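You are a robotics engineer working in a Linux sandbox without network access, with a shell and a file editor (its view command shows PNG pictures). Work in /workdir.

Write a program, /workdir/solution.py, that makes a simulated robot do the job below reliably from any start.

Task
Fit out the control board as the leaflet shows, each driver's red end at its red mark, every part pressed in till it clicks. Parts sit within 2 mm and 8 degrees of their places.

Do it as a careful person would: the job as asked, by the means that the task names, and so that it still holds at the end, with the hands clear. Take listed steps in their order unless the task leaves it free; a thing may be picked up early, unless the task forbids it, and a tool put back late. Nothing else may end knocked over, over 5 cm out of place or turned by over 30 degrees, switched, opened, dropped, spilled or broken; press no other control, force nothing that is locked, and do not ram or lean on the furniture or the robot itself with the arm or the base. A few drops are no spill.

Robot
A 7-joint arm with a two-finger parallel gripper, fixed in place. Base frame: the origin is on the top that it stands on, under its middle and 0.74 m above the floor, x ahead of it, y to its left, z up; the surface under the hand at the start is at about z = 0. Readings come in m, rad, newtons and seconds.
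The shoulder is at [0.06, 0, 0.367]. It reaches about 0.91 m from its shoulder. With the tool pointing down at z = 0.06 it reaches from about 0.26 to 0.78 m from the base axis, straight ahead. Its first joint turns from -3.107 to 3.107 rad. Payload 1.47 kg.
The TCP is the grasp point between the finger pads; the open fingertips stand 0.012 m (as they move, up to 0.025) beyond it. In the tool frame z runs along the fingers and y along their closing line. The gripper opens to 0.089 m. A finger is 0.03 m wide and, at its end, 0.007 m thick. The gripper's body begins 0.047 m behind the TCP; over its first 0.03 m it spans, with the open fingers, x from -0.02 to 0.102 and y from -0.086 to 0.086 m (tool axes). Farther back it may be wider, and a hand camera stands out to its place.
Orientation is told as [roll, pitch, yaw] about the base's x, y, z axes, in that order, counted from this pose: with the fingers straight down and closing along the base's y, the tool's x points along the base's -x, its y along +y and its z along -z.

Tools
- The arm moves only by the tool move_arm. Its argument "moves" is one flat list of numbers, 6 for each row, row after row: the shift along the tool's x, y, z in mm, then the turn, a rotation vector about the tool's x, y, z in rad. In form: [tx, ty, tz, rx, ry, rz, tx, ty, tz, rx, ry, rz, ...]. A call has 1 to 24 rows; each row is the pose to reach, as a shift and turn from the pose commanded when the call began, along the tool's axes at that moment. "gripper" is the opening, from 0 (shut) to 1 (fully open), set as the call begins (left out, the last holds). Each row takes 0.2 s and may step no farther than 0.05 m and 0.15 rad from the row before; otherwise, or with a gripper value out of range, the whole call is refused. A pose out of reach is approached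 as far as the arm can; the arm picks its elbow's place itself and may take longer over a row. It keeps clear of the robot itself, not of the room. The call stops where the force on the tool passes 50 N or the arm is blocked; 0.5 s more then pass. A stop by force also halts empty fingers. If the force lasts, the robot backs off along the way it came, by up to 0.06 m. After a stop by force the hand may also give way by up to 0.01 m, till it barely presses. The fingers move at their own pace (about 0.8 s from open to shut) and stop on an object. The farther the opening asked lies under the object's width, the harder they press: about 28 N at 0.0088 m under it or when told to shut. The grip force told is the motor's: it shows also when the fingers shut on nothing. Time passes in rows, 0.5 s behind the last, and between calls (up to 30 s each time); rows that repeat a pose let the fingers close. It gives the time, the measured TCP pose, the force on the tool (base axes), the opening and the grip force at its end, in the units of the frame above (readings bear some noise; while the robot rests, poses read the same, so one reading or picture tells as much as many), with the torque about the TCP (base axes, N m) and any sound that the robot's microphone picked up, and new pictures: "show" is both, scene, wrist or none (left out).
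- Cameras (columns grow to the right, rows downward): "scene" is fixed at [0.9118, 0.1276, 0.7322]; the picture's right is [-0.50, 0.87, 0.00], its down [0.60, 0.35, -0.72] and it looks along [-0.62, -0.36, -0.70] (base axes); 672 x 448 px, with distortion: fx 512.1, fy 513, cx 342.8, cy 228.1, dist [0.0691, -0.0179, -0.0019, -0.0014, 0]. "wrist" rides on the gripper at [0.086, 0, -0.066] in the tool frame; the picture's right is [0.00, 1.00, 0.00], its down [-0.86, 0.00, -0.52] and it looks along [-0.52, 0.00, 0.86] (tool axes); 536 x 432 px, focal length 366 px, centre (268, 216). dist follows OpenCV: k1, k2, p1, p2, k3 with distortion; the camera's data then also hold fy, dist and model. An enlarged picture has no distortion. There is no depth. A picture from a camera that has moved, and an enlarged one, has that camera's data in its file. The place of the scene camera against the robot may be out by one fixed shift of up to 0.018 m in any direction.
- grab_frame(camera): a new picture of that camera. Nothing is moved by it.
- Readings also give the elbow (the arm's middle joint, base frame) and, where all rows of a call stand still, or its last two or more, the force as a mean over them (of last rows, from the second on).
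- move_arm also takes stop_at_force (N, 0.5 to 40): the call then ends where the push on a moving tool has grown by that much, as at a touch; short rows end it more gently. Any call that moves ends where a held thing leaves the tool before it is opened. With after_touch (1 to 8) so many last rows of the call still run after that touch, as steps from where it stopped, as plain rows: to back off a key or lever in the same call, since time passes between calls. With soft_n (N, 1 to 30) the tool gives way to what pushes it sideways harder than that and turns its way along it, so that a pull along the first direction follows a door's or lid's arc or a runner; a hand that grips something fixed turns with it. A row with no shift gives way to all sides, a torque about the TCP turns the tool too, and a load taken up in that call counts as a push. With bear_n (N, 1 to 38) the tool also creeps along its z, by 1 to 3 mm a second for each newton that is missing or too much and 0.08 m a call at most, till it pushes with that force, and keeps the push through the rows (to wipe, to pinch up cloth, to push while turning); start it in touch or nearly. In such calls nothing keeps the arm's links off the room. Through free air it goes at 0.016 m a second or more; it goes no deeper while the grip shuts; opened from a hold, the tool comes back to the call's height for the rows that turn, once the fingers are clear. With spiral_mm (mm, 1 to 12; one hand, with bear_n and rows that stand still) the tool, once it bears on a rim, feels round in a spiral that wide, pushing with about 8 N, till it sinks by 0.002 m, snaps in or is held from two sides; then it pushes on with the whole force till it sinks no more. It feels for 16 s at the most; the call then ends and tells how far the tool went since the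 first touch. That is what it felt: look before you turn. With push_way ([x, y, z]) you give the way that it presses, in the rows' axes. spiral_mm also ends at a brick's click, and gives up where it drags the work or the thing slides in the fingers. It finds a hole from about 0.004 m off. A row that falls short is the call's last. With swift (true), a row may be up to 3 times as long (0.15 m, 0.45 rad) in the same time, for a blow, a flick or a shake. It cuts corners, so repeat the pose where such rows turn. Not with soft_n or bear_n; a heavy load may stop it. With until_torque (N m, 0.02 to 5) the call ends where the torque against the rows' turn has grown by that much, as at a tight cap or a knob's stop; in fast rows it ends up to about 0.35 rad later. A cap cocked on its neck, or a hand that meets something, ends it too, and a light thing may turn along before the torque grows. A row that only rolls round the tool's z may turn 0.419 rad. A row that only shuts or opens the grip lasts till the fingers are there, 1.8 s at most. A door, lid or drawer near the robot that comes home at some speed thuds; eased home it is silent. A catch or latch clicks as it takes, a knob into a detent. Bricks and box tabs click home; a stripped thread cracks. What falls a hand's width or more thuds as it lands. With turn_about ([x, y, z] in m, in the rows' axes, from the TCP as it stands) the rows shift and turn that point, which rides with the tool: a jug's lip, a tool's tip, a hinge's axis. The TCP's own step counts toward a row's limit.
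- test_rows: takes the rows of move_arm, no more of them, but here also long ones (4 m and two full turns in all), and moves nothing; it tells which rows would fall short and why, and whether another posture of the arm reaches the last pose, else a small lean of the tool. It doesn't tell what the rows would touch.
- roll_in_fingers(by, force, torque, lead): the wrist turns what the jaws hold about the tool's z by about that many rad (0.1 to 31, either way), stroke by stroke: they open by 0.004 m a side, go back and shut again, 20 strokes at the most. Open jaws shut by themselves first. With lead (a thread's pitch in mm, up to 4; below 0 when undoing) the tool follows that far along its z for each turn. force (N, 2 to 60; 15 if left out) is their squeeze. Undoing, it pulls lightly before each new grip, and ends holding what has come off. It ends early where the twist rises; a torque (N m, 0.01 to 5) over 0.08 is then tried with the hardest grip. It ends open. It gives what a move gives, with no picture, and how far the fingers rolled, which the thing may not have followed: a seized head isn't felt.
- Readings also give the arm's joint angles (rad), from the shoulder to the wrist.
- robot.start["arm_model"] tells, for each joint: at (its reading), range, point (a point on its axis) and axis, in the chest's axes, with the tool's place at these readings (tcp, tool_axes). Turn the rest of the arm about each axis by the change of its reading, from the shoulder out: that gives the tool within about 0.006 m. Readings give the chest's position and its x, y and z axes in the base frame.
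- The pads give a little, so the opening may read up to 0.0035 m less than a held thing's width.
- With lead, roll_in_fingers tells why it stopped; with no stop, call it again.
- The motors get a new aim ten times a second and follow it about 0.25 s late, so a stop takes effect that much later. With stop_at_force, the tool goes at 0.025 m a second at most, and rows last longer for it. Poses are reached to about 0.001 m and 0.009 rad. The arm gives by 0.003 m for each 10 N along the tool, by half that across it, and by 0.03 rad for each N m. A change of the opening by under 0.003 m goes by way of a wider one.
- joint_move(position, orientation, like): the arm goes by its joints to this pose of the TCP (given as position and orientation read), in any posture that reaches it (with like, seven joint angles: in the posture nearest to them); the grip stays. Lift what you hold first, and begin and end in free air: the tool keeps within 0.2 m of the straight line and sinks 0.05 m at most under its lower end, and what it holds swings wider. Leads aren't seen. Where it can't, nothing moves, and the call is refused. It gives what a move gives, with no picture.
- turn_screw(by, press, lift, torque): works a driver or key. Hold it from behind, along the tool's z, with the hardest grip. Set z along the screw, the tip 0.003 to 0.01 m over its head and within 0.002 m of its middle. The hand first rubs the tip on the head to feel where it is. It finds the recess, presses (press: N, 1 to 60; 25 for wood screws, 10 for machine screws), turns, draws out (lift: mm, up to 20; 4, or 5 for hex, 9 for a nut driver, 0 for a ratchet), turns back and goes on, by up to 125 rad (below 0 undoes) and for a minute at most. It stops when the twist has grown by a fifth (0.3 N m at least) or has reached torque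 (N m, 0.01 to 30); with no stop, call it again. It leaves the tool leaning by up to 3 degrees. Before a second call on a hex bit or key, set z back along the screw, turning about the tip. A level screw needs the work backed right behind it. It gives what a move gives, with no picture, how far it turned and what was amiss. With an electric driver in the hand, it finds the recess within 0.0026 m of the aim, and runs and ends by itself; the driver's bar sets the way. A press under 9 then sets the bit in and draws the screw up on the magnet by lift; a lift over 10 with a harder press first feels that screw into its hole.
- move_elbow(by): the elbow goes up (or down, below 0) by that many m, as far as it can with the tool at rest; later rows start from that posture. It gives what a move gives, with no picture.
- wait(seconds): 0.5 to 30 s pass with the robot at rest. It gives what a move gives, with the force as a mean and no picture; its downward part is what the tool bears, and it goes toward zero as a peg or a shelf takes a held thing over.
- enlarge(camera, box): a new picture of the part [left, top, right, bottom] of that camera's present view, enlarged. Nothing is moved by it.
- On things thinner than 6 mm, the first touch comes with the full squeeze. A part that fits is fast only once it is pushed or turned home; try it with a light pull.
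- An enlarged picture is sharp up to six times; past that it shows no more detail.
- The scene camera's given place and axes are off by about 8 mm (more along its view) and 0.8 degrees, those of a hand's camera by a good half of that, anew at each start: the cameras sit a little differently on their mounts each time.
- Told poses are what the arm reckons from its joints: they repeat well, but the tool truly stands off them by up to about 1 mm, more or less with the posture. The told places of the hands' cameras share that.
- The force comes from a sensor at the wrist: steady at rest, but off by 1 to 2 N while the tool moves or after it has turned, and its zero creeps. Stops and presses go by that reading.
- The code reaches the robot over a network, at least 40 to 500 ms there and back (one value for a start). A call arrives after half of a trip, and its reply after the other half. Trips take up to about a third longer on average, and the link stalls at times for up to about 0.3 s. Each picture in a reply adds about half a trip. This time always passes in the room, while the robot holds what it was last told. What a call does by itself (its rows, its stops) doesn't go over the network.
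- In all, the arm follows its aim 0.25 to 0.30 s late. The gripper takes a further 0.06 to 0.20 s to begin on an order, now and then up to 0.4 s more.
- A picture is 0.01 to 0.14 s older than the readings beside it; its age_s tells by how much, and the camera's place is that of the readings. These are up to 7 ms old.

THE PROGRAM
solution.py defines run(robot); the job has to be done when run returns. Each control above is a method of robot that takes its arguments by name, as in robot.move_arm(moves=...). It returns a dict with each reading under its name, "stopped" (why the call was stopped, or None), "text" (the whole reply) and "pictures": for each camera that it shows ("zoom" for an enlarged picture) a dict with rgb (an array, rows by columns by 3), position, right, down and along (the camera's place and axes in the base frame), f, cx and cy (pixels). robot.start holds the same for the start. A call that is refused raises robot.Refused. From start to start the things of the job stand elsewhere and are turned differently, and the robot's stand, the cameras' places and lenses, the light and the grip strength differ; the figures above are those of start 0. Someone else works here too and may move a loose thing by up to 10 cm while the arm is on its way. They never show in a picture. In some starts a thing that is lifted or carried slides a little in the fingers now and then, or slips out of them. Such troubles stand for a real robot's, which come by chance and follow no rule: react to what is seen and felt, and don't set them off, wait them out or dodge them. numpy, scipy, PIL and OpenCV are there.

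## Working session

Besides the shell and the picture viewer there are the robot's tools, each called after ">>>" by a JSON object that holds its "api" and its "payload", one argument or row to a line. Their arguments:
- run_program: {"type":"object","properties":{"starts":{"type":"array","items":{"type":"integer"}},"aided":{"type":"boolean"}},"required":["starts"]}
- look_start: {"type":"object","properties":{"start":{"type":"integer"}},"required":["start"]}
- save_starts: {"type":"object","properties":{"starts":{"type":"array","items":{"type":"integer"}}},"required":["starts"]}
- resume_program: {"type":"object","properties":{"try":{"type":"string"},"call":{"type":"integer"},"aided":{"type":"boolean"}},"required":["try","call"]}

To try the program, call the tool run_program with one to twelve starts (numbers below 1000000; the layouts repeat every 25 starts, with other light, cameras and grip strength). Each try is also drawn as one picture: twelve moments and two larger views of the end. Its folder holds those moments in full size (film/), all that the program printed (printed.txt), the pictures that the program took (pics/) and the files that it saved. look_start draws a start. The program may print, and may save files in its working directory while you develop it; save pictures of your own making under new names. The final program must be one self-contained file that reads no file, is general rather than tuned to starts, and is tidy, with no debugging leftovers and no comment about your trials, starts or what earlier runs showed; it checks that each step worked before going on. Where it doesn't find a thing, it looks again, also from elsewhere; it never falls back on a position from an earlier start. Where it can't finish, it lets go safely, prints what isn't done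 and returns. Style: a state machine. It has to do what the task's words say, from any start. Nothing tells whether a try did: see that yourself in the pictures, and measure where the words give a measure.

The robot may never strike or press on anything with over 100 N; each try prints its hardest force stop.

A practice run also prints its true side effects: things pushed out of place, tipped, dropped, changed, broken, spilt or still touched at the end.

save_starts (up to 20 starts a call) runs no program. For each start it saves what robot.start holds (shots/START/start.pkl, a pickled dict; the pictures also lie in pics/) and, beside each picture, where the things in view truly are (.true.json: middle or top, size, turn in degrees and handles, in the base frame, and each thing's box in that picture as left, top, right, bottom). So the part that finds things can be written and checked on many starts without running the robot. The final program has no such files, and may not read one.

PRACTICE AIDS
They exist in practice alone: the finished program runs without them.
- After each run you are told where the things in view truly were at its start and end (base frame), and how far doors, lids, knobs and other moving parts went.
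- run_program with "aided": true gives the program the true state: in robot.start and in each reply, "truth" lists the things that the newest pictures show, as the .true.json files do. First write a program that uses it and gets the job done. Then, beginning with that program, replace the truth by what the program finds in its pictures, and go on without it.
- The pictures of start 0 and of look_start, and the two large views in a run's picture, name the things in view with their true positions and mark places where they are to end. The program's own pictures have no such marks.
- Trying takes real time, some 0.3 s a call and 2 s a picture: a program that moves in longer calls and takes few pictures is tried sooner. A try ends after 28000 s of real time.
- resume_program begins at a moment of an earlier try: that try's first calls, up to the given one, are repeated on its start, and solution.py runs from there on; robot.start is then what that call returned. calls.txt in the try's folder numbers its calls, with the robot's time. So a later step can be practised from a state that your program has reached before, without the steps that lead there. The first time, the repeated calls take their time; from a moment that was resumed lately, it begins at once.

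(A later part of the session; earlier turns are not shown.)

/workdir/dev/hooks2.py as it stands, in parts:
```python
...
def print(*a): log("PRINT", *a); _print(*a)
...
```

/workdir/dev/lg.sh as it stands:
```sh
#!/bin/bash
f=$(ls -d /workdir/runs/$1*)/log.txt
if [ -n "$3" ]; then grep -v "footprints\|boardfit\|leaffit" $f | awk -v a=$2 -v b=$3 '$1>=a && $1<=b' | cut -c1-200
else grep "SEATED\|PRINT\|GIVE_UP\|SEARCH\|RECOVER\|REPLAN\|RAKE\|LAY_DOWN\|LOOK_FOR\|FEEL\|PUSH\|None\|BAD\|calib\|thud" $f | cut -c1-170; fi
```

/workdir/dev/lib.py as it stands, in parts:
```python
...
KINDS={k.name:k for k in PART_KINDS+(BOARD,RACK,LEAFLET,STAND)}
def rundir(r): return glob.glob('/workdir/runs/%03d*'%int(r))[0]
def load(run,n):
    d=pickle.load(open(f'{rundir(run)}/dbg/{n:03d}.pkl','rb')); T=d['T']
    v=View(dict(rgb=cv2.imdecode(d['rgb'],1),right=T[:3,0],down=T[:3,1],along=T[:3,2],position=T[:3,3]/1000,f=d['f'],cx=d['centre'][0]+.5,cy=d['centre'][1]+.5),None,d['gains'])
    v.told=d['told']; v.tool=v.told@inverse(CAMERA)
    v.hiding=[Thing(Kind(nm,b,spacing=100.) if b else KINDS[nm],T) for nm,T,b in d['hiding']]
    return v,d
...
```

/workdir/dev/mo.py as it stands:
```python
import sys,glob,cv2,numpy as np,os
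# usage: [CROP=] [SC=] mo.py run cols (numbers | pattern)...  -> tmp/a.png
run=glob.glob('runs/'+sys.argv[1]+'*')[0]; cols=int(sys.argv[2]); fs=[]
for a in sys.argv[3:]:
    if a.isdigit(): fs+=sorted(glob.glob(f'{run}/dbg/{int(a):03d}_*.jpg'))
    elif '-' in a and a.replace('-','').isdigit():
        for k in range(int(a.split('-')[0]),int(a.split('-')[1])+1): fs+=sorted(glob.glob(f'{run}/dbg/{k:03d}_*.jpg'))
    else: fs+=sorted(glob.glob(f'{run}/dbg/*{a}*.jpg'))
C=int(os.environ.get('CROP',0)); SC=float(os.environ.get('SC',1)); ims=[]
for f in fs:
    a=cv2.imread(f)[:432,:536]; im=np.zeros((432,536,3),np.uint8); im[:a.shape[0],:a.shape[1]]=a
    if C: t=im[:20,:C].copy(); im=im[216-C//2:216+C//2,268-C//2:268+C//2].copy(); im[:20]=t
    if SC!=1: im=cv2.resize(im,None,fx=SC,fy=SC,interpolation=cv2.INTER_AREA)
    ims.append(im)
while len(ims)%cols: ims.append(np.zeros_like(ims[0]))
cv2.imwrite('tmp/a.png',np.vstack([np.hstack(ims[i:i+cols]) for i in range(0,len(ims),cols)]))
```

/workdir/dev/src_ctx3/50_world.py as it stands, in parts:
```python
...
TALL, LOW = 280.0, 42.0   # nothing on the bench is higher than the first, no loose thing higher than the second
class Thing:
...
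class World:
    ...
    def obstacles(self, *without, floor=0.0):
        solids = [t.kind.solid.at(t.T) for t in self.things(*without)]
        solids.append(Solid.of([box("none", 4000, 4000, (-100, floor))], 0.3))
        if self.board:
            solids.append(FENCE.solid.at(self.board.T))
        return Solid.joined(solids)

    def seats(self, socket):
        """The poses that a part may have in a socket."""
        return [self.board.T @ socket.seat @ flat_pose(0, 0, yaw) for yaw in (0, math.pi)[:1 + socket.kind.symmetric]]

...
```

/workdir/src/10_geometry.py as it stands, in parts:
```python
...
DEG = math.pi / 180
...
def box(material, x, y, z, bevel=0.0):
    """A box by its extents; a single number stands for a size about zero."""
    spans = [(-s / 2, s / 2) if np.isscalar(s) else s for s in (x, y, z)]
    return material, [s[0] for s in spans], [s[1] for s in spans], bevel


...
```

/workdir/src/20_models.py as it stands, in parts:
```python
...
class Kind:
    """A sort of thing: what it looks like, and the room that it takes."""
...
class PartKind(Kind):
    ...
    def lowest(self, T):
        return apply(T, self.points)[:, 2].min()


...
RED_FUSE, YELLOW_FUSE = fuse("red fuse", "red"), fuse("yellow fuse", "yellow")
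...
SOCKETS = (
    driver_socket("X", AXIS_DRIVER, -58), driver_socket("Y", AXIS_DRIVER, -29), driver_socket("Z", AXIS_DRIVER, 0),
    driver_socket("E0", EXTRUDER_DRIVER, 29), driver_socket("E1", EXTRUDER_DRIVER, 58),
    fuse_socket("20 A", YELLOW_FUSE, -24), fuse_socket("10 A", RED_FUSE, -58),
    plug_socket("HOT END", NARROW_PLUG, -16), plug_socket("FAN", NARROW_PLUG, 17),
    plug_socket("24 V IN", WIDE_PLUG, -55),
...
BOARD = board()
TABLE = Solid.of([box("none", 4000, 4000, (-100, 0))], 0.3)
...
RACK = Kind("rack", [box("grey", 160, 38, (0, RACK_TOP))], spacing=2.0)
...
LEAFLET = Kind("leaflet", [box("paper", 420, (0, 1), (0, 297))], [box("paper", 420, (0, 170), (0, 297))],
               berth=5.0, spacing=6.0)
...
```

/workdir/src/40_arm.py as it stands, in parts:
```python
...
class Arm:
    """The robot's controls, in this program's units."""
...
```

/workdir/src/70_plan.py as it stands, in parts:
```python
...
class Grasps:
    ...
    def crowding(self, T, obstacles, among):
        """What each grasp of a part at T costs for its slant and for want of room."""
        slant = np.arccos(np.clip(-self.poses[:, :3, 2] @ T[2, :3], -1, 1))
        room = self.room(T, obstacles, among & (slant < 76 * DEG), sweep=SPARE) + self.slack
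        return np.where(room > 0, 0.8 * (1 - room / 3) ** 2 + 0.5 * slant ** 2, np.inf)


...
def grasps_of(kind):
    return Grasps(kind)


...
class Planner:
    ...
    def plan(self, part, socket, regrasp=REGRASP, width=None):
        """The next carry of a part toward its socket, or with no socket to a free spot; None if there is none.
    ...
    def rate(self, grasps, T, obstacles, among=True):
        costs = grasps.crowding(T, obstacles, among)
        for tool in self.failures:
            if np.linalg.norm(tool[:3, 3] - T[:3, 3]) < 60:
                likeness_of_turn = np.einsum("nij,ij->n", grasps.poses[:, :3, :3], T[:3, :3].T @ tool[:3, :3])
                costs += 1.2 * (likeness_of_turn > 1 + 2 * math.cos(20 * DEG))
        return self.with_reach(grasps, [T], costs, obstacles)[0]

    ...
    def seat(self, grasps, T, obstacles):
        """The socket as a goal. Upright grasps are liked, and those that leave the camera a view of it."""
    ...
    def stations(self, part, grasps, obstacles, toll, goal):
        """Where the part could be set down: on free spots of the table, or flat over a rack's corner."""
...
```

```bash
cd /workdir; dev/lg.sh 016 117 200 | cut -c1-200; grep -A14 "^start 1\b\|^START 1\b\|^== 1\b" tmp/all.txt | head -30; head -5 tmp/all.txt
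```

```text
  117   #50 board here [0.19 0.31 -0.03 | -0.1 -0.1 0.0]
  117 SEATED 20 A pokes 0 carries 2 [-0.36 -0.26 0.12 | 0.1 -0.3 -0.1] True
  117 == INSPECT 10 A t173
  120   #51 id red fuse mid [572.1  58.6   2.2] yaw -116 tilt 87 q 0.83 s 0.84 (free 0.85 0.87 low -1.0) rest d 168 1.7s
  121 #52 scan: loose 11 racks 4 strays 11
  122   plan red fuse None 1.5s
  122 == RAKE 10 A t178
  129    ! t194 [579.3  52.   27.7] F [ 0.7 -0.7  2.1] stopped in row 10: force
  129 == INSPECT 10 A t196
  133   #53 id red fuse mid [580.2  50.4   2.2] yaw -119 tilt 87 q 0.88 s 0.82 (free 0.92 0.89 low -0.5) rest d 167 1.7s
  133 #54 scan: loose 11 racks 4 strays 11
  135   plan red fuse None 1.2s
  135 == RAKE 10 A t199
  141 == INSPECT 10 A t214
  144   #55 id red fuse mid [597.5  33.6   2.2] yaw -127 tilt 87 q 0.88 s 0.84 (free 0.92 0.90 low -0.6) rest d 168 2.0s
  144 #56 scan: loose 11 racks 4 strays 11
  146   plan red fuse None 2.0s
  146 == RAKE 10 A t217
  152    ! t231 [590.5  35.8  26.1] F [ 0.1 -0.1 -0.1] stopped in row 6: force
  153 == INSPECT 10 A t233
  156   #57 id red fuse mid [602.9  32.1   2.2] yaw -126 tilt 87 q 0.84 s 0.80 (free 0.85 0.75 low -6.2) rest d 167 1.5s
  156 #58 scan: loose 11 racks 4 strays 11
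  158   plan red fuse None 1.4s
  158 == RAKE 10 A t236
  165 == INSPECT 10 A t254
  168   #59 id red fuse mid [579.5  30.3   2.3] yaw 89 tilt 87 q 0.90 s 0.88 (free 0.90 0.86 low -0.0) rest d 168 1.7s
  168 #60 scan: loose 11 racks 4 strays 11
  170   plan red fuse w18.9 slant 5>5 final False to [ 499. -189.   17.] grip [-6.  0. 26.] 1.4s
  170 == REACH 10 A t257
  172   refit #61 q 0.88 s 0.87 [0.58 -0.76 -0.78 | -0.6 -0.6 0.1]
  173   refit #62 q 0.79 s 0.76 [-0.40 -0.07 -0.20 | 0.2 -0.5 0.2]
  175    fingers 0.0 -> 18.8 F [0.  0.  0.1]
  177 == BRING 10 A t275
  177   grip #63 q 0.73 s 0.80  change [0.15 0.09 -0.06 | -0.1 0.9 0.1] w 18.8 
  180   grip #64 q 0.47 s 0.76  change [-0.03 0.01 0.04 | -0.0 -0.1 -0.0] w 18.8 
  180 == SET_DOWN 10 A t278
  183    ! t284 [ 498.9 -198.5   41.7] F [0.  0.  0.8] stopped in row 9: force
  184 == INSPECT 10 A t288
  188   #65 id red fuse mid [ 498.8 -192.7   17.2] yaw -1 tilt 87 q 0.88 s 0.86 (free 0.91 0.93 low 13.2) rest d 167 2.1s
  188 #66 scan: loose 11 racks 4 strays 11
  190   plan red fuse w18.9 slant 65>23 final True to [265. 107.  20.] grip [ 2.3  0.  32.8] 1.8s
  190 == REACH 10 A t290
  194   refit #67 q 0.94 s 0.95 [0.02 0.05 -1.00 | 0.6 -0.4 -0.3]
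  195   refit #68 q 0.75 s 0.89 [-0.08 -0.06 -0.29 | -0.1 0.1 0.2]
  197    fingers 0.0 -> 19.2 F [ 0.1  0.  -0.1]
  198 == BRING 10 A t313
  199   grip #69 q 0.77 s 0.87  change [-0.09 -0.11 0.30 | -0.5 0.5 0.5] w 19.2 
== start 0 [0.2765, -0.2506, 0.2893] [0.0, 0.0, 0.0] scene [0.9118 0.1276 0.7322] 365.5
   axis driver              0.421  -0.397  0.012 r=0.58 yaw  -165 tilt   0 [0.015, 0.02, 0.023]
   axis driver              0.434  -0.238  0.007 r=0.49 yaw  -180 tilt  99 [0.015, 0.02, 0.023]
   axis driver              0.606  -0.075  0.020 r=0.61 yaw  -150 tilt   0 [0.015, 0.02, 0.023]
   bed relay                0.151  -0.068  0.012 r=0.17 yaw  -105 tilt   0 [0.029, 0.013, 0.023]
```

```bash
cd /workdir; python3 dev/mo.py 016 3 52 54 56 58 60 66; grep -A26 "== start 1 " tmp/all.txt
```

```text
== start 1 [0.3329, 0.2976, 0.2936] [0.0, 0.0, 0.0] scene [ 0.1442 -0.2864  1.0019] 365.5
   axis driver              0.224   0.296  0.020 r=0.37 yaw   -46 tilt   0 [0.015, 0.02, 0.023]
   axis driver              0.347   0.219  0.012 r=0.41 yaw   -26 tilt   0 [0.015, 0.02, 0.023]
   bed relay                0.449   0.042  0.012 r=0.45 yaw   -94 tilt   0 [0.029, 0.013, 0.023]
   blade fuse               0.572   0.058  0.002 r=0.57 yaw    65 tilt  87 [0.019, 0.005, 0.019]
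   blade fuse               0.648  -0.122  0.002 r=0.66 yaw  -155 tilt  87 [0.019, 0.005, 0.019]
   control board leaflet    0.477   0.329  0.133 r=0.58 yaw   -43 tilt   0 [0.42, 0.193, 0.265]
   extruder driver          0.161   0.275  0.012 r=0.32 yaw   -88 tilt   0 [0.015, 0.02, 0.023]
   extruder driver          0.287   0.325  0.012 r=0.43 yaw  -148 tilt   0 [0.015, 0.02, 0.023]
   firmware stick           0.260   0.258  0.027 r=0.37 yaw   -46 tilt   0 [0.018, 0.009, 0.044]
   module rack              0.110   0.216  0.008 r=0.24 yaw   -45 tilt   0 [0.16, 0.038, 0.015]
   module rack              0.224   0.296  0.008 r=0.37 yaw   -46 tilt   0 [0.16, 0.038, 0.015]
   narrow terminal plug     0.294  -0.093  0.010 r=0.31 yaw  -119 tilt   0 [0.013, 0.015, 0.02]
   narrow terminal plug     0.633  -0.072  0.010 r=0.64 yaw   -16 tilt   0 [0.013, 0.015, 0.02]
   wide terminal plug       0.340  -0.067  0.010 r=0.35 yaw    80 tilt   0 [0.023, 0.015, 0.02]
== start 2 [0.4432, -0.0045, 0.2904] [0.0, 0.0, -0.002] scene [0.0645 0.4797 0.54  ] 365.5
   axis driver              0.253   0.045  0.012 r=0.26 yaw   -65 tilt   0 [0.015, 0.02, 0.023]
   axis driver              0.276  -0.152  0.012 r=0.32 yaw   129 tilt   0 [0.015, 0.02, 0.023]
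   axis driver              0.284  -0.049  0.012 r=0.29 yaw   -29 tilt   0 [0.015, 0.02, 0.023]
   bed relay                0.348  -0.283  0.012 r=0.45 yaw   125 tilt   0 [0.029, 0.013, 0.023]
   blade fuse               0.495  -0.265  0.009 r=0.56 yaw    50 tilt 180 [0.019, 0.005, 0.019]
   control board leaflet    0.678  -0.011  0.133 r=0.68 yaw   -46 tilt   0 [0.42, 0.193, 0.265]
   extruder driver          0.215  -0.222  0.012 r=0.31 yaw   120 tilt   0 [0.015, 0.02, 0.023]
   extruder driver          0.299   0.118  0.012 r=0.32 yaw  -145 tilt   0 [0.015, 0.02, 0.023]
   firmware stick           0.414  -0.030  0.027 r=0.42 yaw   -27 tilt   0 [0.018, 0.009, 0.044]
   module rack              0.216  -0.032  0.008 r=0.22 yaw   -45 tilt   0 [0.16, 0.038, 0.015]
   module rack              0.368  -0.006  0.008 r=0.37 yaw   -27 tilt   0 [0.16, 0.038, 0.015]
```

View /workdir/tmp/a.png

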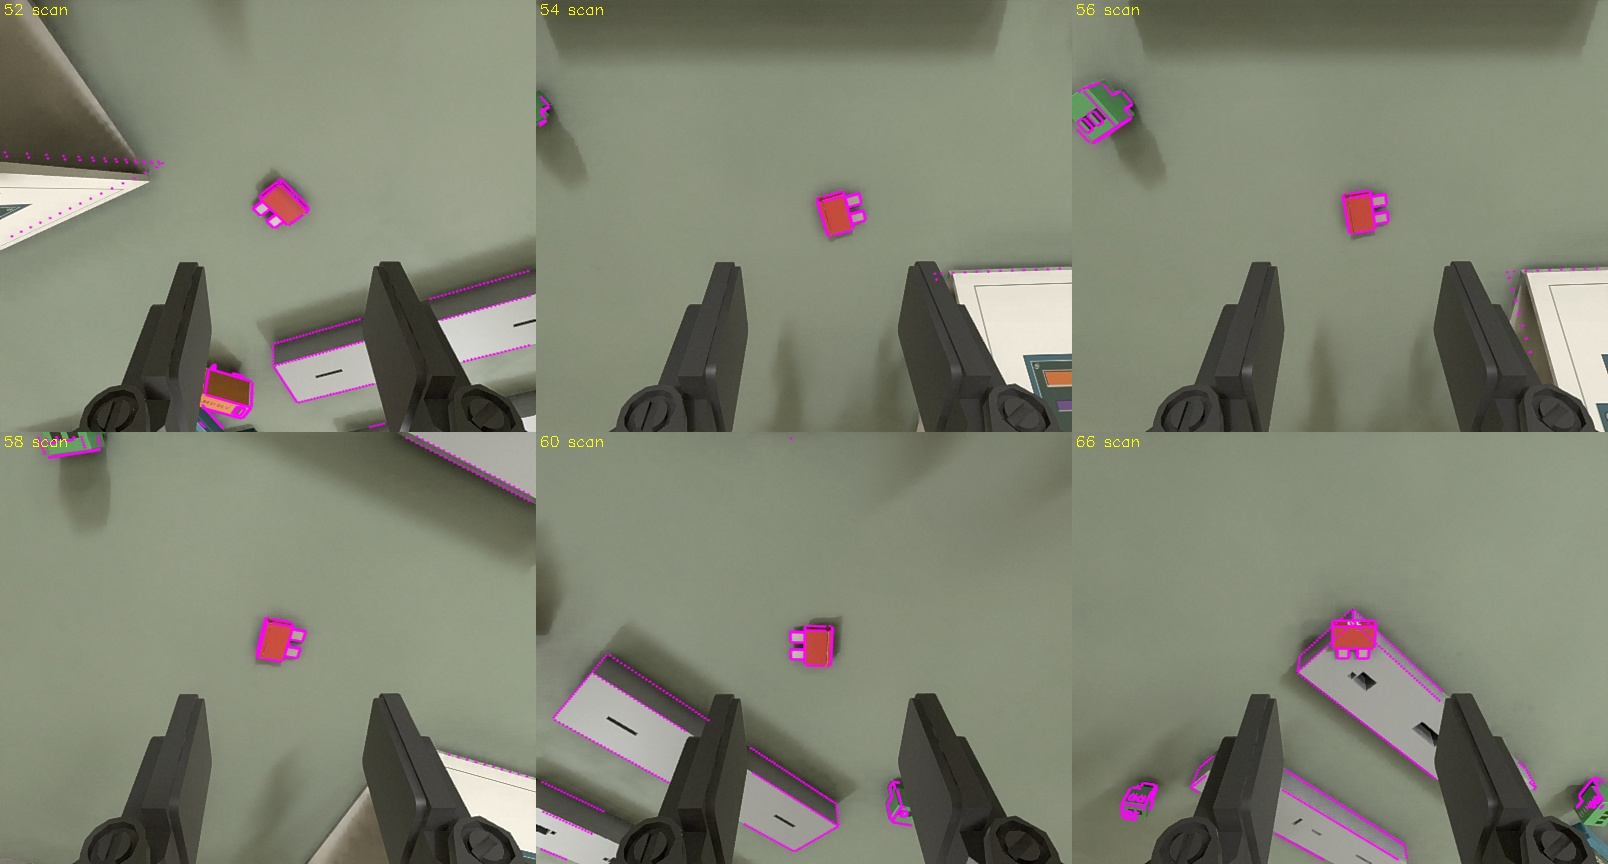

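```bash
cd /workdir; cat dev/lib.py; cat dev/plantest.py; python3 - <<'E'
import pickle,numpy as np
np.set_printoptions(precision=1,suppress=True)
for n in (52,56,58,60):
    d=pickle.load(open(f'runs/016_start1/dbg/{n:03d}.pkl','rb'))
    print(n,[(k,T[:3,3].round().tolist()) for k,T in d['things'] if k in('stray','rack','leaflet')])
E
```

```text
import glob,pickle,time,sys,os,json
for _f in sorted(glob.glob('/workdir/src/*.py')): exec(compile(open(_f).read(),_f,'exec'))
np.set_printoptions(precision=2,suppress=True,linewidth=170)
KINDS={k.name:k for k in PART_KINDS+(BOARD,RACK,LEAFLET,STAND)}
def rundir(r): return glob.glob('/workdir/runs/%03d*'%int(r))[0]
def load(run,n):
    d=pickle.load(open(f'{rundir(run)}/dbg/{n:03d}.pkl','rb')); T=d['T']
    v=View(dict(rgb=cv2.imdecode(d['rgb'],1),right=T[:3,0],down=T[:3,1],along=T[:3,2],position=T[:3,3]/1000,f=d['f'],cx=d['centre'][0]+.5,cy=d['centre'][1]+.5),None,d['gains'])
    v.told=d['told']; v.tool=v.told@inverse(CAMERA)
    v.hiding=[Thing(Kind(nm,b,spacing=100.) if b else KINDS[nm],T) for nm,T,b in d['hiding']]
    return v,d
def draw(view,items,k=1,C=0,text=''):
    im=np.ascontiguousarray((255*np.clip(view.rgb*(view.gains/255),0,1)**.75).astype('u1'))
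    if k!=1: im=cv2.resize(im,None,fx=k,fy=k,interpolation=cv2.INTER_CUBIC)
    for shape,T in items:
        e=Edges(shape,T,view,5000)
        for p in (view.project(apply(T,e.points))+.5)*k-.5: cv2.circle(im,tuple(int(round(v*16)) for v in p),10,(255,0,255),-1,cv2.LINE_AA,4)
    out=np.zeros((432*k,536*k,3),'u1'); im=im[:432*k,:536*k]; out[:im.shape[0],:im.shape[1]]=im
    if C: out=out[(216-C//2)*k:(216+C//2)*k,(268-C//2)*k:(268+C//2)*k].copy()
    cv2.putText(out,text,(3,14),0,0.5,(255,255,0),1); return out
def sheet(ims,cols,name='tmp/a.png',sc=1):
    ims=list(ims)
    while len(ims)%cols: ims.append(0*ims[0])
    im=np.vstack([np.hstack(ims[i:i+cols]) for i in range(0,len(ims),cols)])[:,:,::-1]
    cv2.imwrite(name,im if sc==1 else cv2.resize(im,None,fx=sc,fy=sc,interpolation=cv2.INTER_AREA))
def fitdims(build,P0,views,Ts,reaches=(1,.7,.5,.35,.25,.25),sig=1.0,zsig=1.5,spacing=0.7,priors=None):
    """fit named dims of a boxes() builder to views, each with own pose"""
    keys=list(P0); p0=np.array([P0[k] for k in keys],float); p=p0.copy(); Ts=list(Ts); T0=list(Ts); n=len(p)
    mk=lambda p:build(type('o',(),dict(zip(keys,p))))
    for reach in reaches:
        sh=Shape(mk(p),spacing); H=np.eye(n)/sig**2; g=(p-p0)/sig**2; keep=[]
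        dlo=[];dhi=[];db=[]
        for i in range(n):
            q=p.copy(); q[i]+=1e-3; B=mk(q); dlo.append((np.array([b[1] for b in B])-sh.lo)/1e-3); dhi.append((np.array([b[2] for b in B])-sh.hi)/1e-3); db.append((np.array([b[3] for b in B])-sh.bevel)/1e-3)
        dlo,dhi,db=map(np.array,(dlo,dhi,db))
        for k,v in enumerate(views):
            pr=stiffness((2,2,zsig),0.05,v.T[:3,:3]) if priors is None else priors[k]
            Ts[k]=T=fit_edges(sh,Ts[k],[v],pr,(reach,),T0[k],2000)[0]
            e=Edges(sh,T,v,2000)
            if len(e.index)<6: continue
            e.search(T,reach); r,J=e.linearised(T); b=sh.edge_box[e.index]; s=sh.share[e.index]
            dP=dlo[:,b]*(1-s)+dhi[:,b]*s+e.rounding*db[:,b,None]
            Jd=np.einsum('pnk,nk->np',dP,J[:,:3]@T[:3,:3]); w=0.1*e.weight/(max(e.reach/4,.5)**2+r**2)
            A=(J.T*w)@J+pr; Bm=(J.T*w)@Jd; gp=(J.T*w)@r+pr@difference(T,T0[k])
            H+=(Jd.T*w)@Jd-Bm.T@np.linalg.solve(A,Bm); g+=(Jd.T*w)@r-Bm.T@np.linalg.solve(A,gp)
        p=p-np.linalg.solve(H,g)
    print({k:(round(float(a),2),round(float(s),2)) for k,a,s in zip(keys,p,np.sqrt(np.diag(np.linalg.inv(H))))})
    return Shape(mk(p),spacing),Ts
exec(open('dev/lib.py').read())
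import re
class R: pass
def layout(s):
    st=pickle.load(open(f'shots/{s}/start.pkl','rb')); r=R(); r.start=st
    arm=Arm(r); w=World(arm); w.unknown=0; th={}
    for f in glob.glob(f'shots/{s}/pics/*.true.json'):
        for t in json.load(open(f))['things']:
            if 'centre' in t: th[(t['name'],tuple(t['centre']))]=t
    sc=View(st['pictures']['scene'],gains=TABLE_COLOUR.mean()*255/np.median(st['pictures']['scene']['rgb'])); sc.hiding=[w.stand]
    B=find_footprints(BOARD,[sc],(60,0),700,np.arange(0,180,5)*DEG,4.0)[0][1]; nf=0
    for t in th.values():
        c=1000*np.array(t['centre']); y=t['yaw']*DEG; n=t['name']
        if 'leaflet' in n:
            w.leaflet=Thing(LEAFLET,flat_pose(*c[:2],y)@pose(None,(0,-96.5,0))@LEAFLET_LEAN)
            if (c-B[:3,3])@B[:3,1]<0: B=B@flat_pose(0,0,math.pi)
        elif n=='module rack': w.racks.append(Thing(RACK,flat_pose(*c[:2],y)))
        else:
            K={'axis driver':AXIS_DRIVER,'extruder driver':EXTRUDER_DRIVER,'bed relay':RELAY,'firmware stick':STICK,'narrow terminal plug':NARROW_PLUG,'wide terminal plug':WIDE_PLUG,'blade fuse':(RED_FUSE,YELLOW_FUSE)[nf%2]}.get(n)
            if K is None: continue
            nf+=n=='blade fuse'
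            rest=min(K.rests,key=lambda r:abs(math.acos(np.clip(r[0][2,2],-1,1))/DEG-t['tilt'])+0.1*abs((r[0][2,:3]*K.shape.middle).sum()+r[0][2,3]-c[2]))[0]
            T=flat_pose(0,0,y-heading(rest[:3,0]))@rest; m=apply(T,K.shape.middle); dz=c[2]-m[2]
            w.loose.append(Thing(K,shifted(T,[c[0]-m[0],c[1]-m[1],dz if dz>2.5 else 0])))
    w.board=Thing(BOARD,B); return w
def sl(T): return math.acos(np.clip(-T[2,2],-1,1))/DEG
if __name__=='__main__':
  t=time.time(); print([(k.name,len(grasps_of(k).cost)) for k in PART_KINDS],'%.1f'%(time.time()-t))
  for s in map(int,sys.argv[1:]):
    w=layout(s); P=Planner(w); out=[]; t=time.time()
    for so in SOCKETS:
        ps=[p for p in w.loose if p.kind is so.kind]
        if not ps: w.seated[so]=Thing(so.kind,w.seats(so)[0]); continue
        p=min(ps,key=lambda p:np.linalg.norm(p.middle-w.board.middle)); txt=''
        for n in range(6):
            r=P.plan(p,so)
            if r is None:
                t1=time.time(); k=P.rake(p)
                if k:
                    (a,b,c),j=k; d=c[:3,3]-b[:3,3]; r0=np.linalg.norm(p.middle[:2]-[60,0]); p.T=shifted(p.T,d-8*unit(d))
                    txt+=' RAKE(r%.0f>%.0f len %.0f slant %.0f %.1fs)'%(r0,np.linalg.norm(p.middle[:2]-[60,0]),np.linalg.norm(d),sl(b),time.time()-t1); continue
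            if r is None:
                g=grasps_of(p.kind); ob=w.obstacles(p); S=w.seats(so)[0]; fi=lambda x:int(np.isfinite(x).sum())
                txt+=' NONE(r=%.0f tilt %.0f room %d reach %d seatroom %d reach %d)'%(np.linalg.norm(p.middle[:2]-[60,0]),180-sl(p.T),fi(g.crowding(p.T,ob,True)),fi(P.rate(g,p.T,ob)),fi(g.crowding(S,ob,True)),fi(P.seat(g,S,ob).costs)); break
            wd,a,b,fin=r.width,r.taking,r.leaving,r.final; txt+=' w%.0f %.0f>%.0f%s'%(wd,sl(a.path()[2]),sl(b.path()[2]),'' if fin else '@z%.0f'%b.part_pose[2,3]); p.T=b.part_pose
            if fin: break
        w.loose.remove(p); p.T=w.seats(so)[0]; w.seated[so]=p; out+=[so.name+':'+txt]*(not re.fullmatch(r' w\d+ [08]>[08]| w19 5>5@z17 w19 65>23',txt))
    print(s,'%.0fs'%(time.time()-t),'B r%.0f'%np.linalg.norm(w.board.middle[:2]-[60,0]),' | '.join(out),flush=True)
52 [('leaflet', [418.0, 255.0, -0.0]), ('rack', [456.0, -131.0, -0.0]), ('rack', [526.0, -45.0, 0.0]), ('rack', [223.0, 295.0, -0.0]), ('rack', [109.0, 216.0, -0.0]), ('stray', [81.0, 506.0, 0.0]), ('stray', [18.0, 555.0, 0.0]), ('stray', [-13.0, 595.0, 0.0]), ('stray', [106.0, -625.0, 0.0]), ('stray', [-4.0, 457.0, 0.0]), ('stray', [-84.0, 406.0, 0.0]), ('stray', [-12.0, 367.0, 0.0]), ('stray', [-255.0, -5.0, 0.0]), ('stray', [162.0, -380.0, 0.0]), ('stray', [175.0, -326.0, 0.0]), ('stray', [-154.0, 487.0, 0.0])]
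56 [('leaflet', [418.0, 255.0, -0.0]), ('rack', [456.0, -131.0, -0.0]), ('rack', [526.0, -45.0, 0.0]), ('rack', [223.0, 295.0, -0.0]), ('rack', [109.0, 216.0, -0.0]), ('stray', [81.0, 506.0, 0.0]), ('stray', [18.0, 555.0, 0.0]), ('stray', [-13.0, 595.0, 0.0]), ('stray', [106.0, -625.0, 0.0]), ('stray', [-4.0, 457.0, 0.0]), ('stray', [-84.0, 406.0, 0.0]), ('stray', [-12.0, 367.0, 0.0]), ('stray', [-255.0, -5.0, 0.0]), ('stray', [162.0, -380.0, 0.0]), ('stray', [175.0, -326.0, 0.0]), ('stray', [-154.0, 487.0, 0.0])]
58 [('leaflet', [418.0, 255.0, -0.0]), ('rack', [456.0, -131.0, -0.0]), ('rack', [526.0, -45.0, 0.0]), ('rack', [223.0, 295.0, -0.0]), ('rack', [109.0, 216.0, -0.0]), ('stray', [81.0, 506.0, 0.0]), ('stray', [18.0, 555.0, 0.0]), ('stray', [-13.0, 595.0, 0.0]), ('stray', [106.0, -625.0, 0.0]), ('stray', [-4.0, 457.0, 0.0]), ('stray', [-84.0, 406.0, 0.0]), ('stray', [-12.0, 367.0, 0.0]), ('stray', [-255.0, -5.0, 0.0]), ('stray', [162.0, -380.0, 0.0]), ('stray', [175.0, -326.0, 0.0]), ('stray', [-154.0, 487.0, 0.0])]
60 [('leaflet', [418.0, 255.0, -0.0]), ('rack', [456.0, -131.0, -0.0]), ('rack', [223.0, 295.0, -0.0]), ('rack', [109.0, 216.0, -0.0]), ('rack', [526.0, -45.0, -0.0]), ('stray', [81.0, 506.0, 0.0]), ('stray', [18.0, 555.0, 0.0]), ('stray', [-13.0, 595.0, 0.0]), ('stray', [106.0, -625.0, 0.0]), ('stray', [-4.0, 457.0, 0.0]), ('stray', [-84.0, 406.0, 0.0]), ('stray', [-12.0, 367.0, 0.0]), ('stray', [-255.0, -5.0, 0.0]), ('stray', [162.0, -380.0, 0.0]), ('stray', [175.0, -326.0, 0.0]), ('stray', [-154.0, 487.0, 0.0])]
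```

```bash
cd /workdir; export OMP_NUM_THREADS=1 OPENBLAS_NUM_THREADS=1; cat > dev/replay.py <<'E'
exec(open('/workdir/dev/lib.py').read())
class R: pass
def sl(T): return math.acos(np.clip(-T[2,2],-1,1))/DEG
def world_of(run,n):
    s=int(rundir(run).split('start')[1])%25
    r=R(); r.start=pickle.load(open(f'/workdir/shots/{s}/start.pkl','rb')); w=World(Arm(r)); w.unknown=LOW
    d=pickle.load(open(f'{rundir(run)}/dbg/{n:03d}.pkl','rb'))
    for k,T in d['things']:
        if k=='board': w.board=Thing(BOARD,T)
        elif k=='leaflet': w.leaflet=Thing(LEAFLET,T)
        elif k=='rack': w.racks.append(Thing(RACK,T))
        elif k=='stray': w.strays.append(Thing(Kind('stray',[box('none',20,20,(0,25))],spacing=100.),T))
        elif k!='stand':
            so=[so for so in SOCKETS if so.kind.name==k and any(np.abs(S-T).max()<1e-3 for S in w.seats(so))]
            if so: w.seated[so[0]]=Thing(KINDS[k],T)
            else: w.loose.append(Thing(KINDS[k],T))
    return w
SO={s.name:s for s in SOCKETS}; fi=lambda x:int(np.isfinite(x).sum())
E
cat > tmp/t.py <<'E'
exec(open('/workdir/dev/replay.py').read())
for n in (52,56,60):
    w=world_of(16,n); P=Planner(w); p=[x for x in w.loose if x.kind is RED_FUSE][0]; so=SO['10 A']
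    g=grasps_of(p.kind); ob=w.obstacles(p)
    cr=g.crowding(p.T,ob,True); ra=P.rate(g,p.T,ob)
    print(n,p.T[:3,3],p.kind.lowest(p.T),'room',fi(cr),'reach',fi(ra),'table only',fi(g.crowding(p.T,TABLE,True)),[fi(P.seat(g,S,ob).costs) for S in w.seats(so)])
    print(sorted({(round(sl(p.T@T)),round(wd)) for T,wd in zip(g.poses[np.isfinite(ra)],g.width[np.isfinite(ra)])}))
    print(P.plan(p,so))
E
python3 tmp/t.py
```

```text
52 [569.51  59.81   2.07] -0.09987216453414005 room 109 reach 108 table only 109 [448, 458]
[(3, 19), (5, 19), (10, 19), (12, 19), (18, 19), (20, 19), (25, 19), (27, 19)]
None
56 [595.26  35.28   2.09] -0.07552362040494032 room 111 reach 110 table only 111 [448, 458]
[(3, 19), (5, 19), (10, 19), (12, 19), (18, 19), (20, 19), (25, 19), (27, 19)]
None
60 [576.61  30.29   2.12] -0.045794897480463614 room 113 reach 112 table only 113 [448, 458]
[(3, 19), (5, 19), (10, 19), (12, 19), (18, 19), (20, 19), (25, 19), (27, 19)]
<__main__.Carry object at 0x7f75dd89f620>
```

```bash
cd /workdir; export OMP_NUM_THREADS=1 OPENBLAS_NUM_THREADS=1; cat > tmp/t.py <<'E'
exec(open('/workdir/dev/replay.py').read())
for n in (52,56,60):
    w=world_of(16,n); P=Planner(w); p=[x for x in w.loose if x.kind is RED_FUSE][0]; so=SO['10 A']
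    g=grasps_of(p.kind); ob=w.obstacles(p); ra=P.rate(g,p.T,ob); seat=np.minimum(*[P.seat(g,S,ob).costs for S in w.seats(so)])
    print(n,'up',p.T[2,:3],'perch up',p.kind.perch[2,:3])
    for pl in P.stations(p,g,ob,2,False):
        if pl.T[2,3]>10:
            c=P.rate(g,pl.T,ob); print('  ',pl.T[:3,3],fi(pl.costs),fi(c),'from start',fi(c+ra),'to seat',fi(c+seat))
print([ (r[0][2,:3],r[1]/DEG) for r in RED_FUSE.rests])
E
python3 tmp/t.py
```

```text
52 up [-0.   -1.    0.05] perch up [0.   1.   0.05]
   [ 376.55 -251.51   12.2 ] 899 899 from start 0 to seat 0
   [ 376.55 -251.51   12.2 ] 892 882 from start 0 to seat 0
   [ 376.55 -251.51   12.2 ] 901 901 from start 0 to seat 0
   [ 376.55 -251.51   12.2 ] 894 884 from start 0 to seat 0
   [ 376.55 -251.51   12.2 ] 899 899 from start 0 to seat 0
   [ 376.55 -251.51   12.2 ] 892 882 from start 0 to seat 0
   [ 376.55 -251.51   12.2 ] 901 901 from start 0 to seat 0
   [ 376.55 -251.51   12.2 ] 894 884 from start 0 to seat 0
   [198.68 480.94  12.2 ] 814 755 from start 0 to seat 0
   [198.68 480.94  12.2 ] 845 762 from start 0 to seat 0
   [198.68 480.94  12.2 ] 821 759 from start 0 to seat 0
   [198.68 480.94  12.2 ] 842 765 from start 0 to seat 0
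   [198.68 480.94  12.2 ] 814 755 from start 0 to seat 0
   [198.68 480.94  12.2 ] 845 762 from start 0 to seat 0
   [198.68 480.94  12.2 ] 821 759 from start 0 to seat 0
   [198.68 480.94  12.2 ] 842 765 from start 0 to seat 0
   [ 513.99 -173.93   17.11] 408 408 from start 0 to seat 0
   [ 498.86 -188.97   17.12] 458 447 from start 0 to seat 2
   [412.92 -72.3   17.1 ] 458 434 from start 0 to seat 0
   [397.79 -87.34  17.11] 349 335 from start 0 to seat 0
   [583.83 -88.57  17.21] 378 369 from start 0 to seat 0
   [ 568.7 -103.6   17.2] 458 458 from start 0 to seat 2
   [482.85  13.14  17.2 ] 440 330 from start 0 to seat 0
   [467.71  -1.89  17.2 ] 449 200 from start 0 to seat 0
   [181.95 354.64  17.15] 432 432 from start 0 to seat 2
   [166.47 339.97  17.16] 408 388 from start 0 to seat 0
   [167.11 172.14  17.16] 354 266 from start 0 to seat 0
   [ 66.21 273.93  17.16] 272 201 from start 0 to seat 2
   [ 51.06 258.91  17.16] 234 0 from start 0 to seat 0
56 up [ 0.   -1.    0.05] perch up [0.   1.   0.05]
   [ 376.55 -251.51   12.2 ] 899 899 from start 0 to seat 0
   [ 376.55 -251.51   12.2 ] 892 882 from start 0 to seat 0
   [ 376.55 -251.51   12.2 ] 901 901 from start 0 to seat 0
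   [ 376.55 -251.51   12.2 ] 894 884 from start 0 to seat 0
   [ 376.55 -251.51   12.2 ] 899 899 from start 0 to seat 0
   [ 376.55 -251.51   12.2 ] 892 882 from start 0 to seat 0
   [ 376.55 -251.51   12.2 ] 901 901 from start 0 to seat 0
   [ 376.55 -251.51   12.2 ] 894 884 from start 0 to seat 0
   [198.68 480.94  12.2 ] 814 755 from start 0 to seat 0
   [198.68 480.94  12.2 ] 845 762 from start 0 to seat 0
   [198.68 480.94  12.2 ] 821 759 from start 0 to seat 0
   [198.68 480.94  12.2 ] 842 765 from start 0 to seat 0
   [198.68 480.94  12.2 ] 814 755 from start 0 to seat 0
   [198.68 480.94  12.2 ] 845 762 from start 0 to seat 0
   [198.68 480.94  12.2 ] 821 759 from start 0 to seat 0
   [198.68 480.94  12.2 ] 842 765 from start 0 to seat 0
   [ 513.99 -173.93   17.11] 408 408 from start 0 to seat 0
   [ 498.86 -188.97   17.12] 458 447 from start 0 to seat 2
   [412.92 -72.3   17.1 ] 458 434 from start 0 to seat 0
   [397.79 -87.34  17.11] 349 335 from start 0 to seat 0
   [583.83 -88.57  17.21] 378 369 from start 0 to seat 0
   [ 568.7 -103.6   17.2] 458 458 from start 0 to seat 2
   [482.85  13.14  17.2 ] 440 330 from start 0 to seat 0
   [467.71  -1.89  17.2 ] 449 200 from start 0 to seat 0
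   [181.95 354.64  17.15] 432 432 from start 0 to seat 2
   [166.47 339.97  17.16] 408 388 from start 0 to seat 0
   [167.11 172.14  17.16] 354 266 from start 0 to seat 0
   [ 66.21 273.93  17.16] 272 201 from start 0 to seat 2
   [ 51.06 258.91  17.16] 234 0 from start 0 to seat 0
60 up [0.   1.   0.05] perch up [0.   1.   0.05]
   [ 376.55 -251.51   12.2 ] 899 899 from start 0 to seat 0
   [ 376.55 -251.51   12.2 ] 892 882 from start 0 to seat 0
   [ 376.55 -251.51   12.2 ] 901 901 from start 0 to seat 0
   [ 376.55 -251.51   12.2 ] 894 884 from start 0 to seat 0
   [ 376.55 -251.51   12.2 ] 899 899 from start 0 to seat 0
   [ 376.55 -251.51   12.2 ] 892 882 from start 0 to seat 0
   [ 376.55 -251.51   12.2 ] 901 901 from start 0 to seat 0
   [ 376.55 -251.51   12.2 ] 894 884 from start 0 to seat 0
   [198.68 480.94  12.2 ] 814 755 from start 0 to seat 0
   [198.68 480.94  12.2 ] 845 762 from start 0 to seat 0
   [198.68 480.94  12.2 ] 821 759 from start 0 to seat 0
   [198.68 480.94  12.2 ] 842 765 from start 0 to seat 0
   [198.68 480.94  12.2 ] 814 755 from start 0 to seat 0
   [198.68 480.94  12.2 ] 845 762 from start 0 to seat 0
   [198.68 480.94  12.2 ] 821 759 from start 0 to seat 0
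   [198.68 480.94  12.2 ] 842 765 from start 0 to seat 0
   [ 513.99 -173.93   17.11] 408 408 from start 90 to seat 0
   [ 498.86 -188.97   17.12] 458 447 from start 90 to seat 2
   [412.92 -72.3   17.1 ] 458 434 from start 90 to seat 0
   [397.79 -87.34  17.11] 349 335 from start 90 to seat 0
   [181.95 354.64  17.15] 432 432 from start 90 to seat 2
   [166.47 339.97  17.16] 408 388 from start 90 to seat 0
   [167.11 172.14  17.16] 354 266 from start 21 to seat 0
   [ 66.21 273.93  17.16] 272 201 from start 43 to seat 2
   [ 51.06 258.91  17.16] 234 0 from start 0 to seat 0
   [584.18 -88.37  16.92] 378 369 from start 90 to seat 0
   [ 569.03 -103.39   16.91] 458 455 from start 90 to seat 2
   [483.27  13.42  16.99] 440 400 from start 90 to seat 0
   [468.12  -1.59  16.99] 437 190 from start 62 to seat 0
[(array([0., 0., 1.]), 1.6202710971165695), (array([0.  , 1.  , 0.05]), 60.129310440678), (array([ 0.  , -1.  ,  0.05]), 60.129310440678), (array([1., 0., 0.]), 14.43170270040632), (array([-1.,  0.,  0.]), 14.43170270040632), (array([-0.,  0., -1.]), 22.611334410788057)]
```

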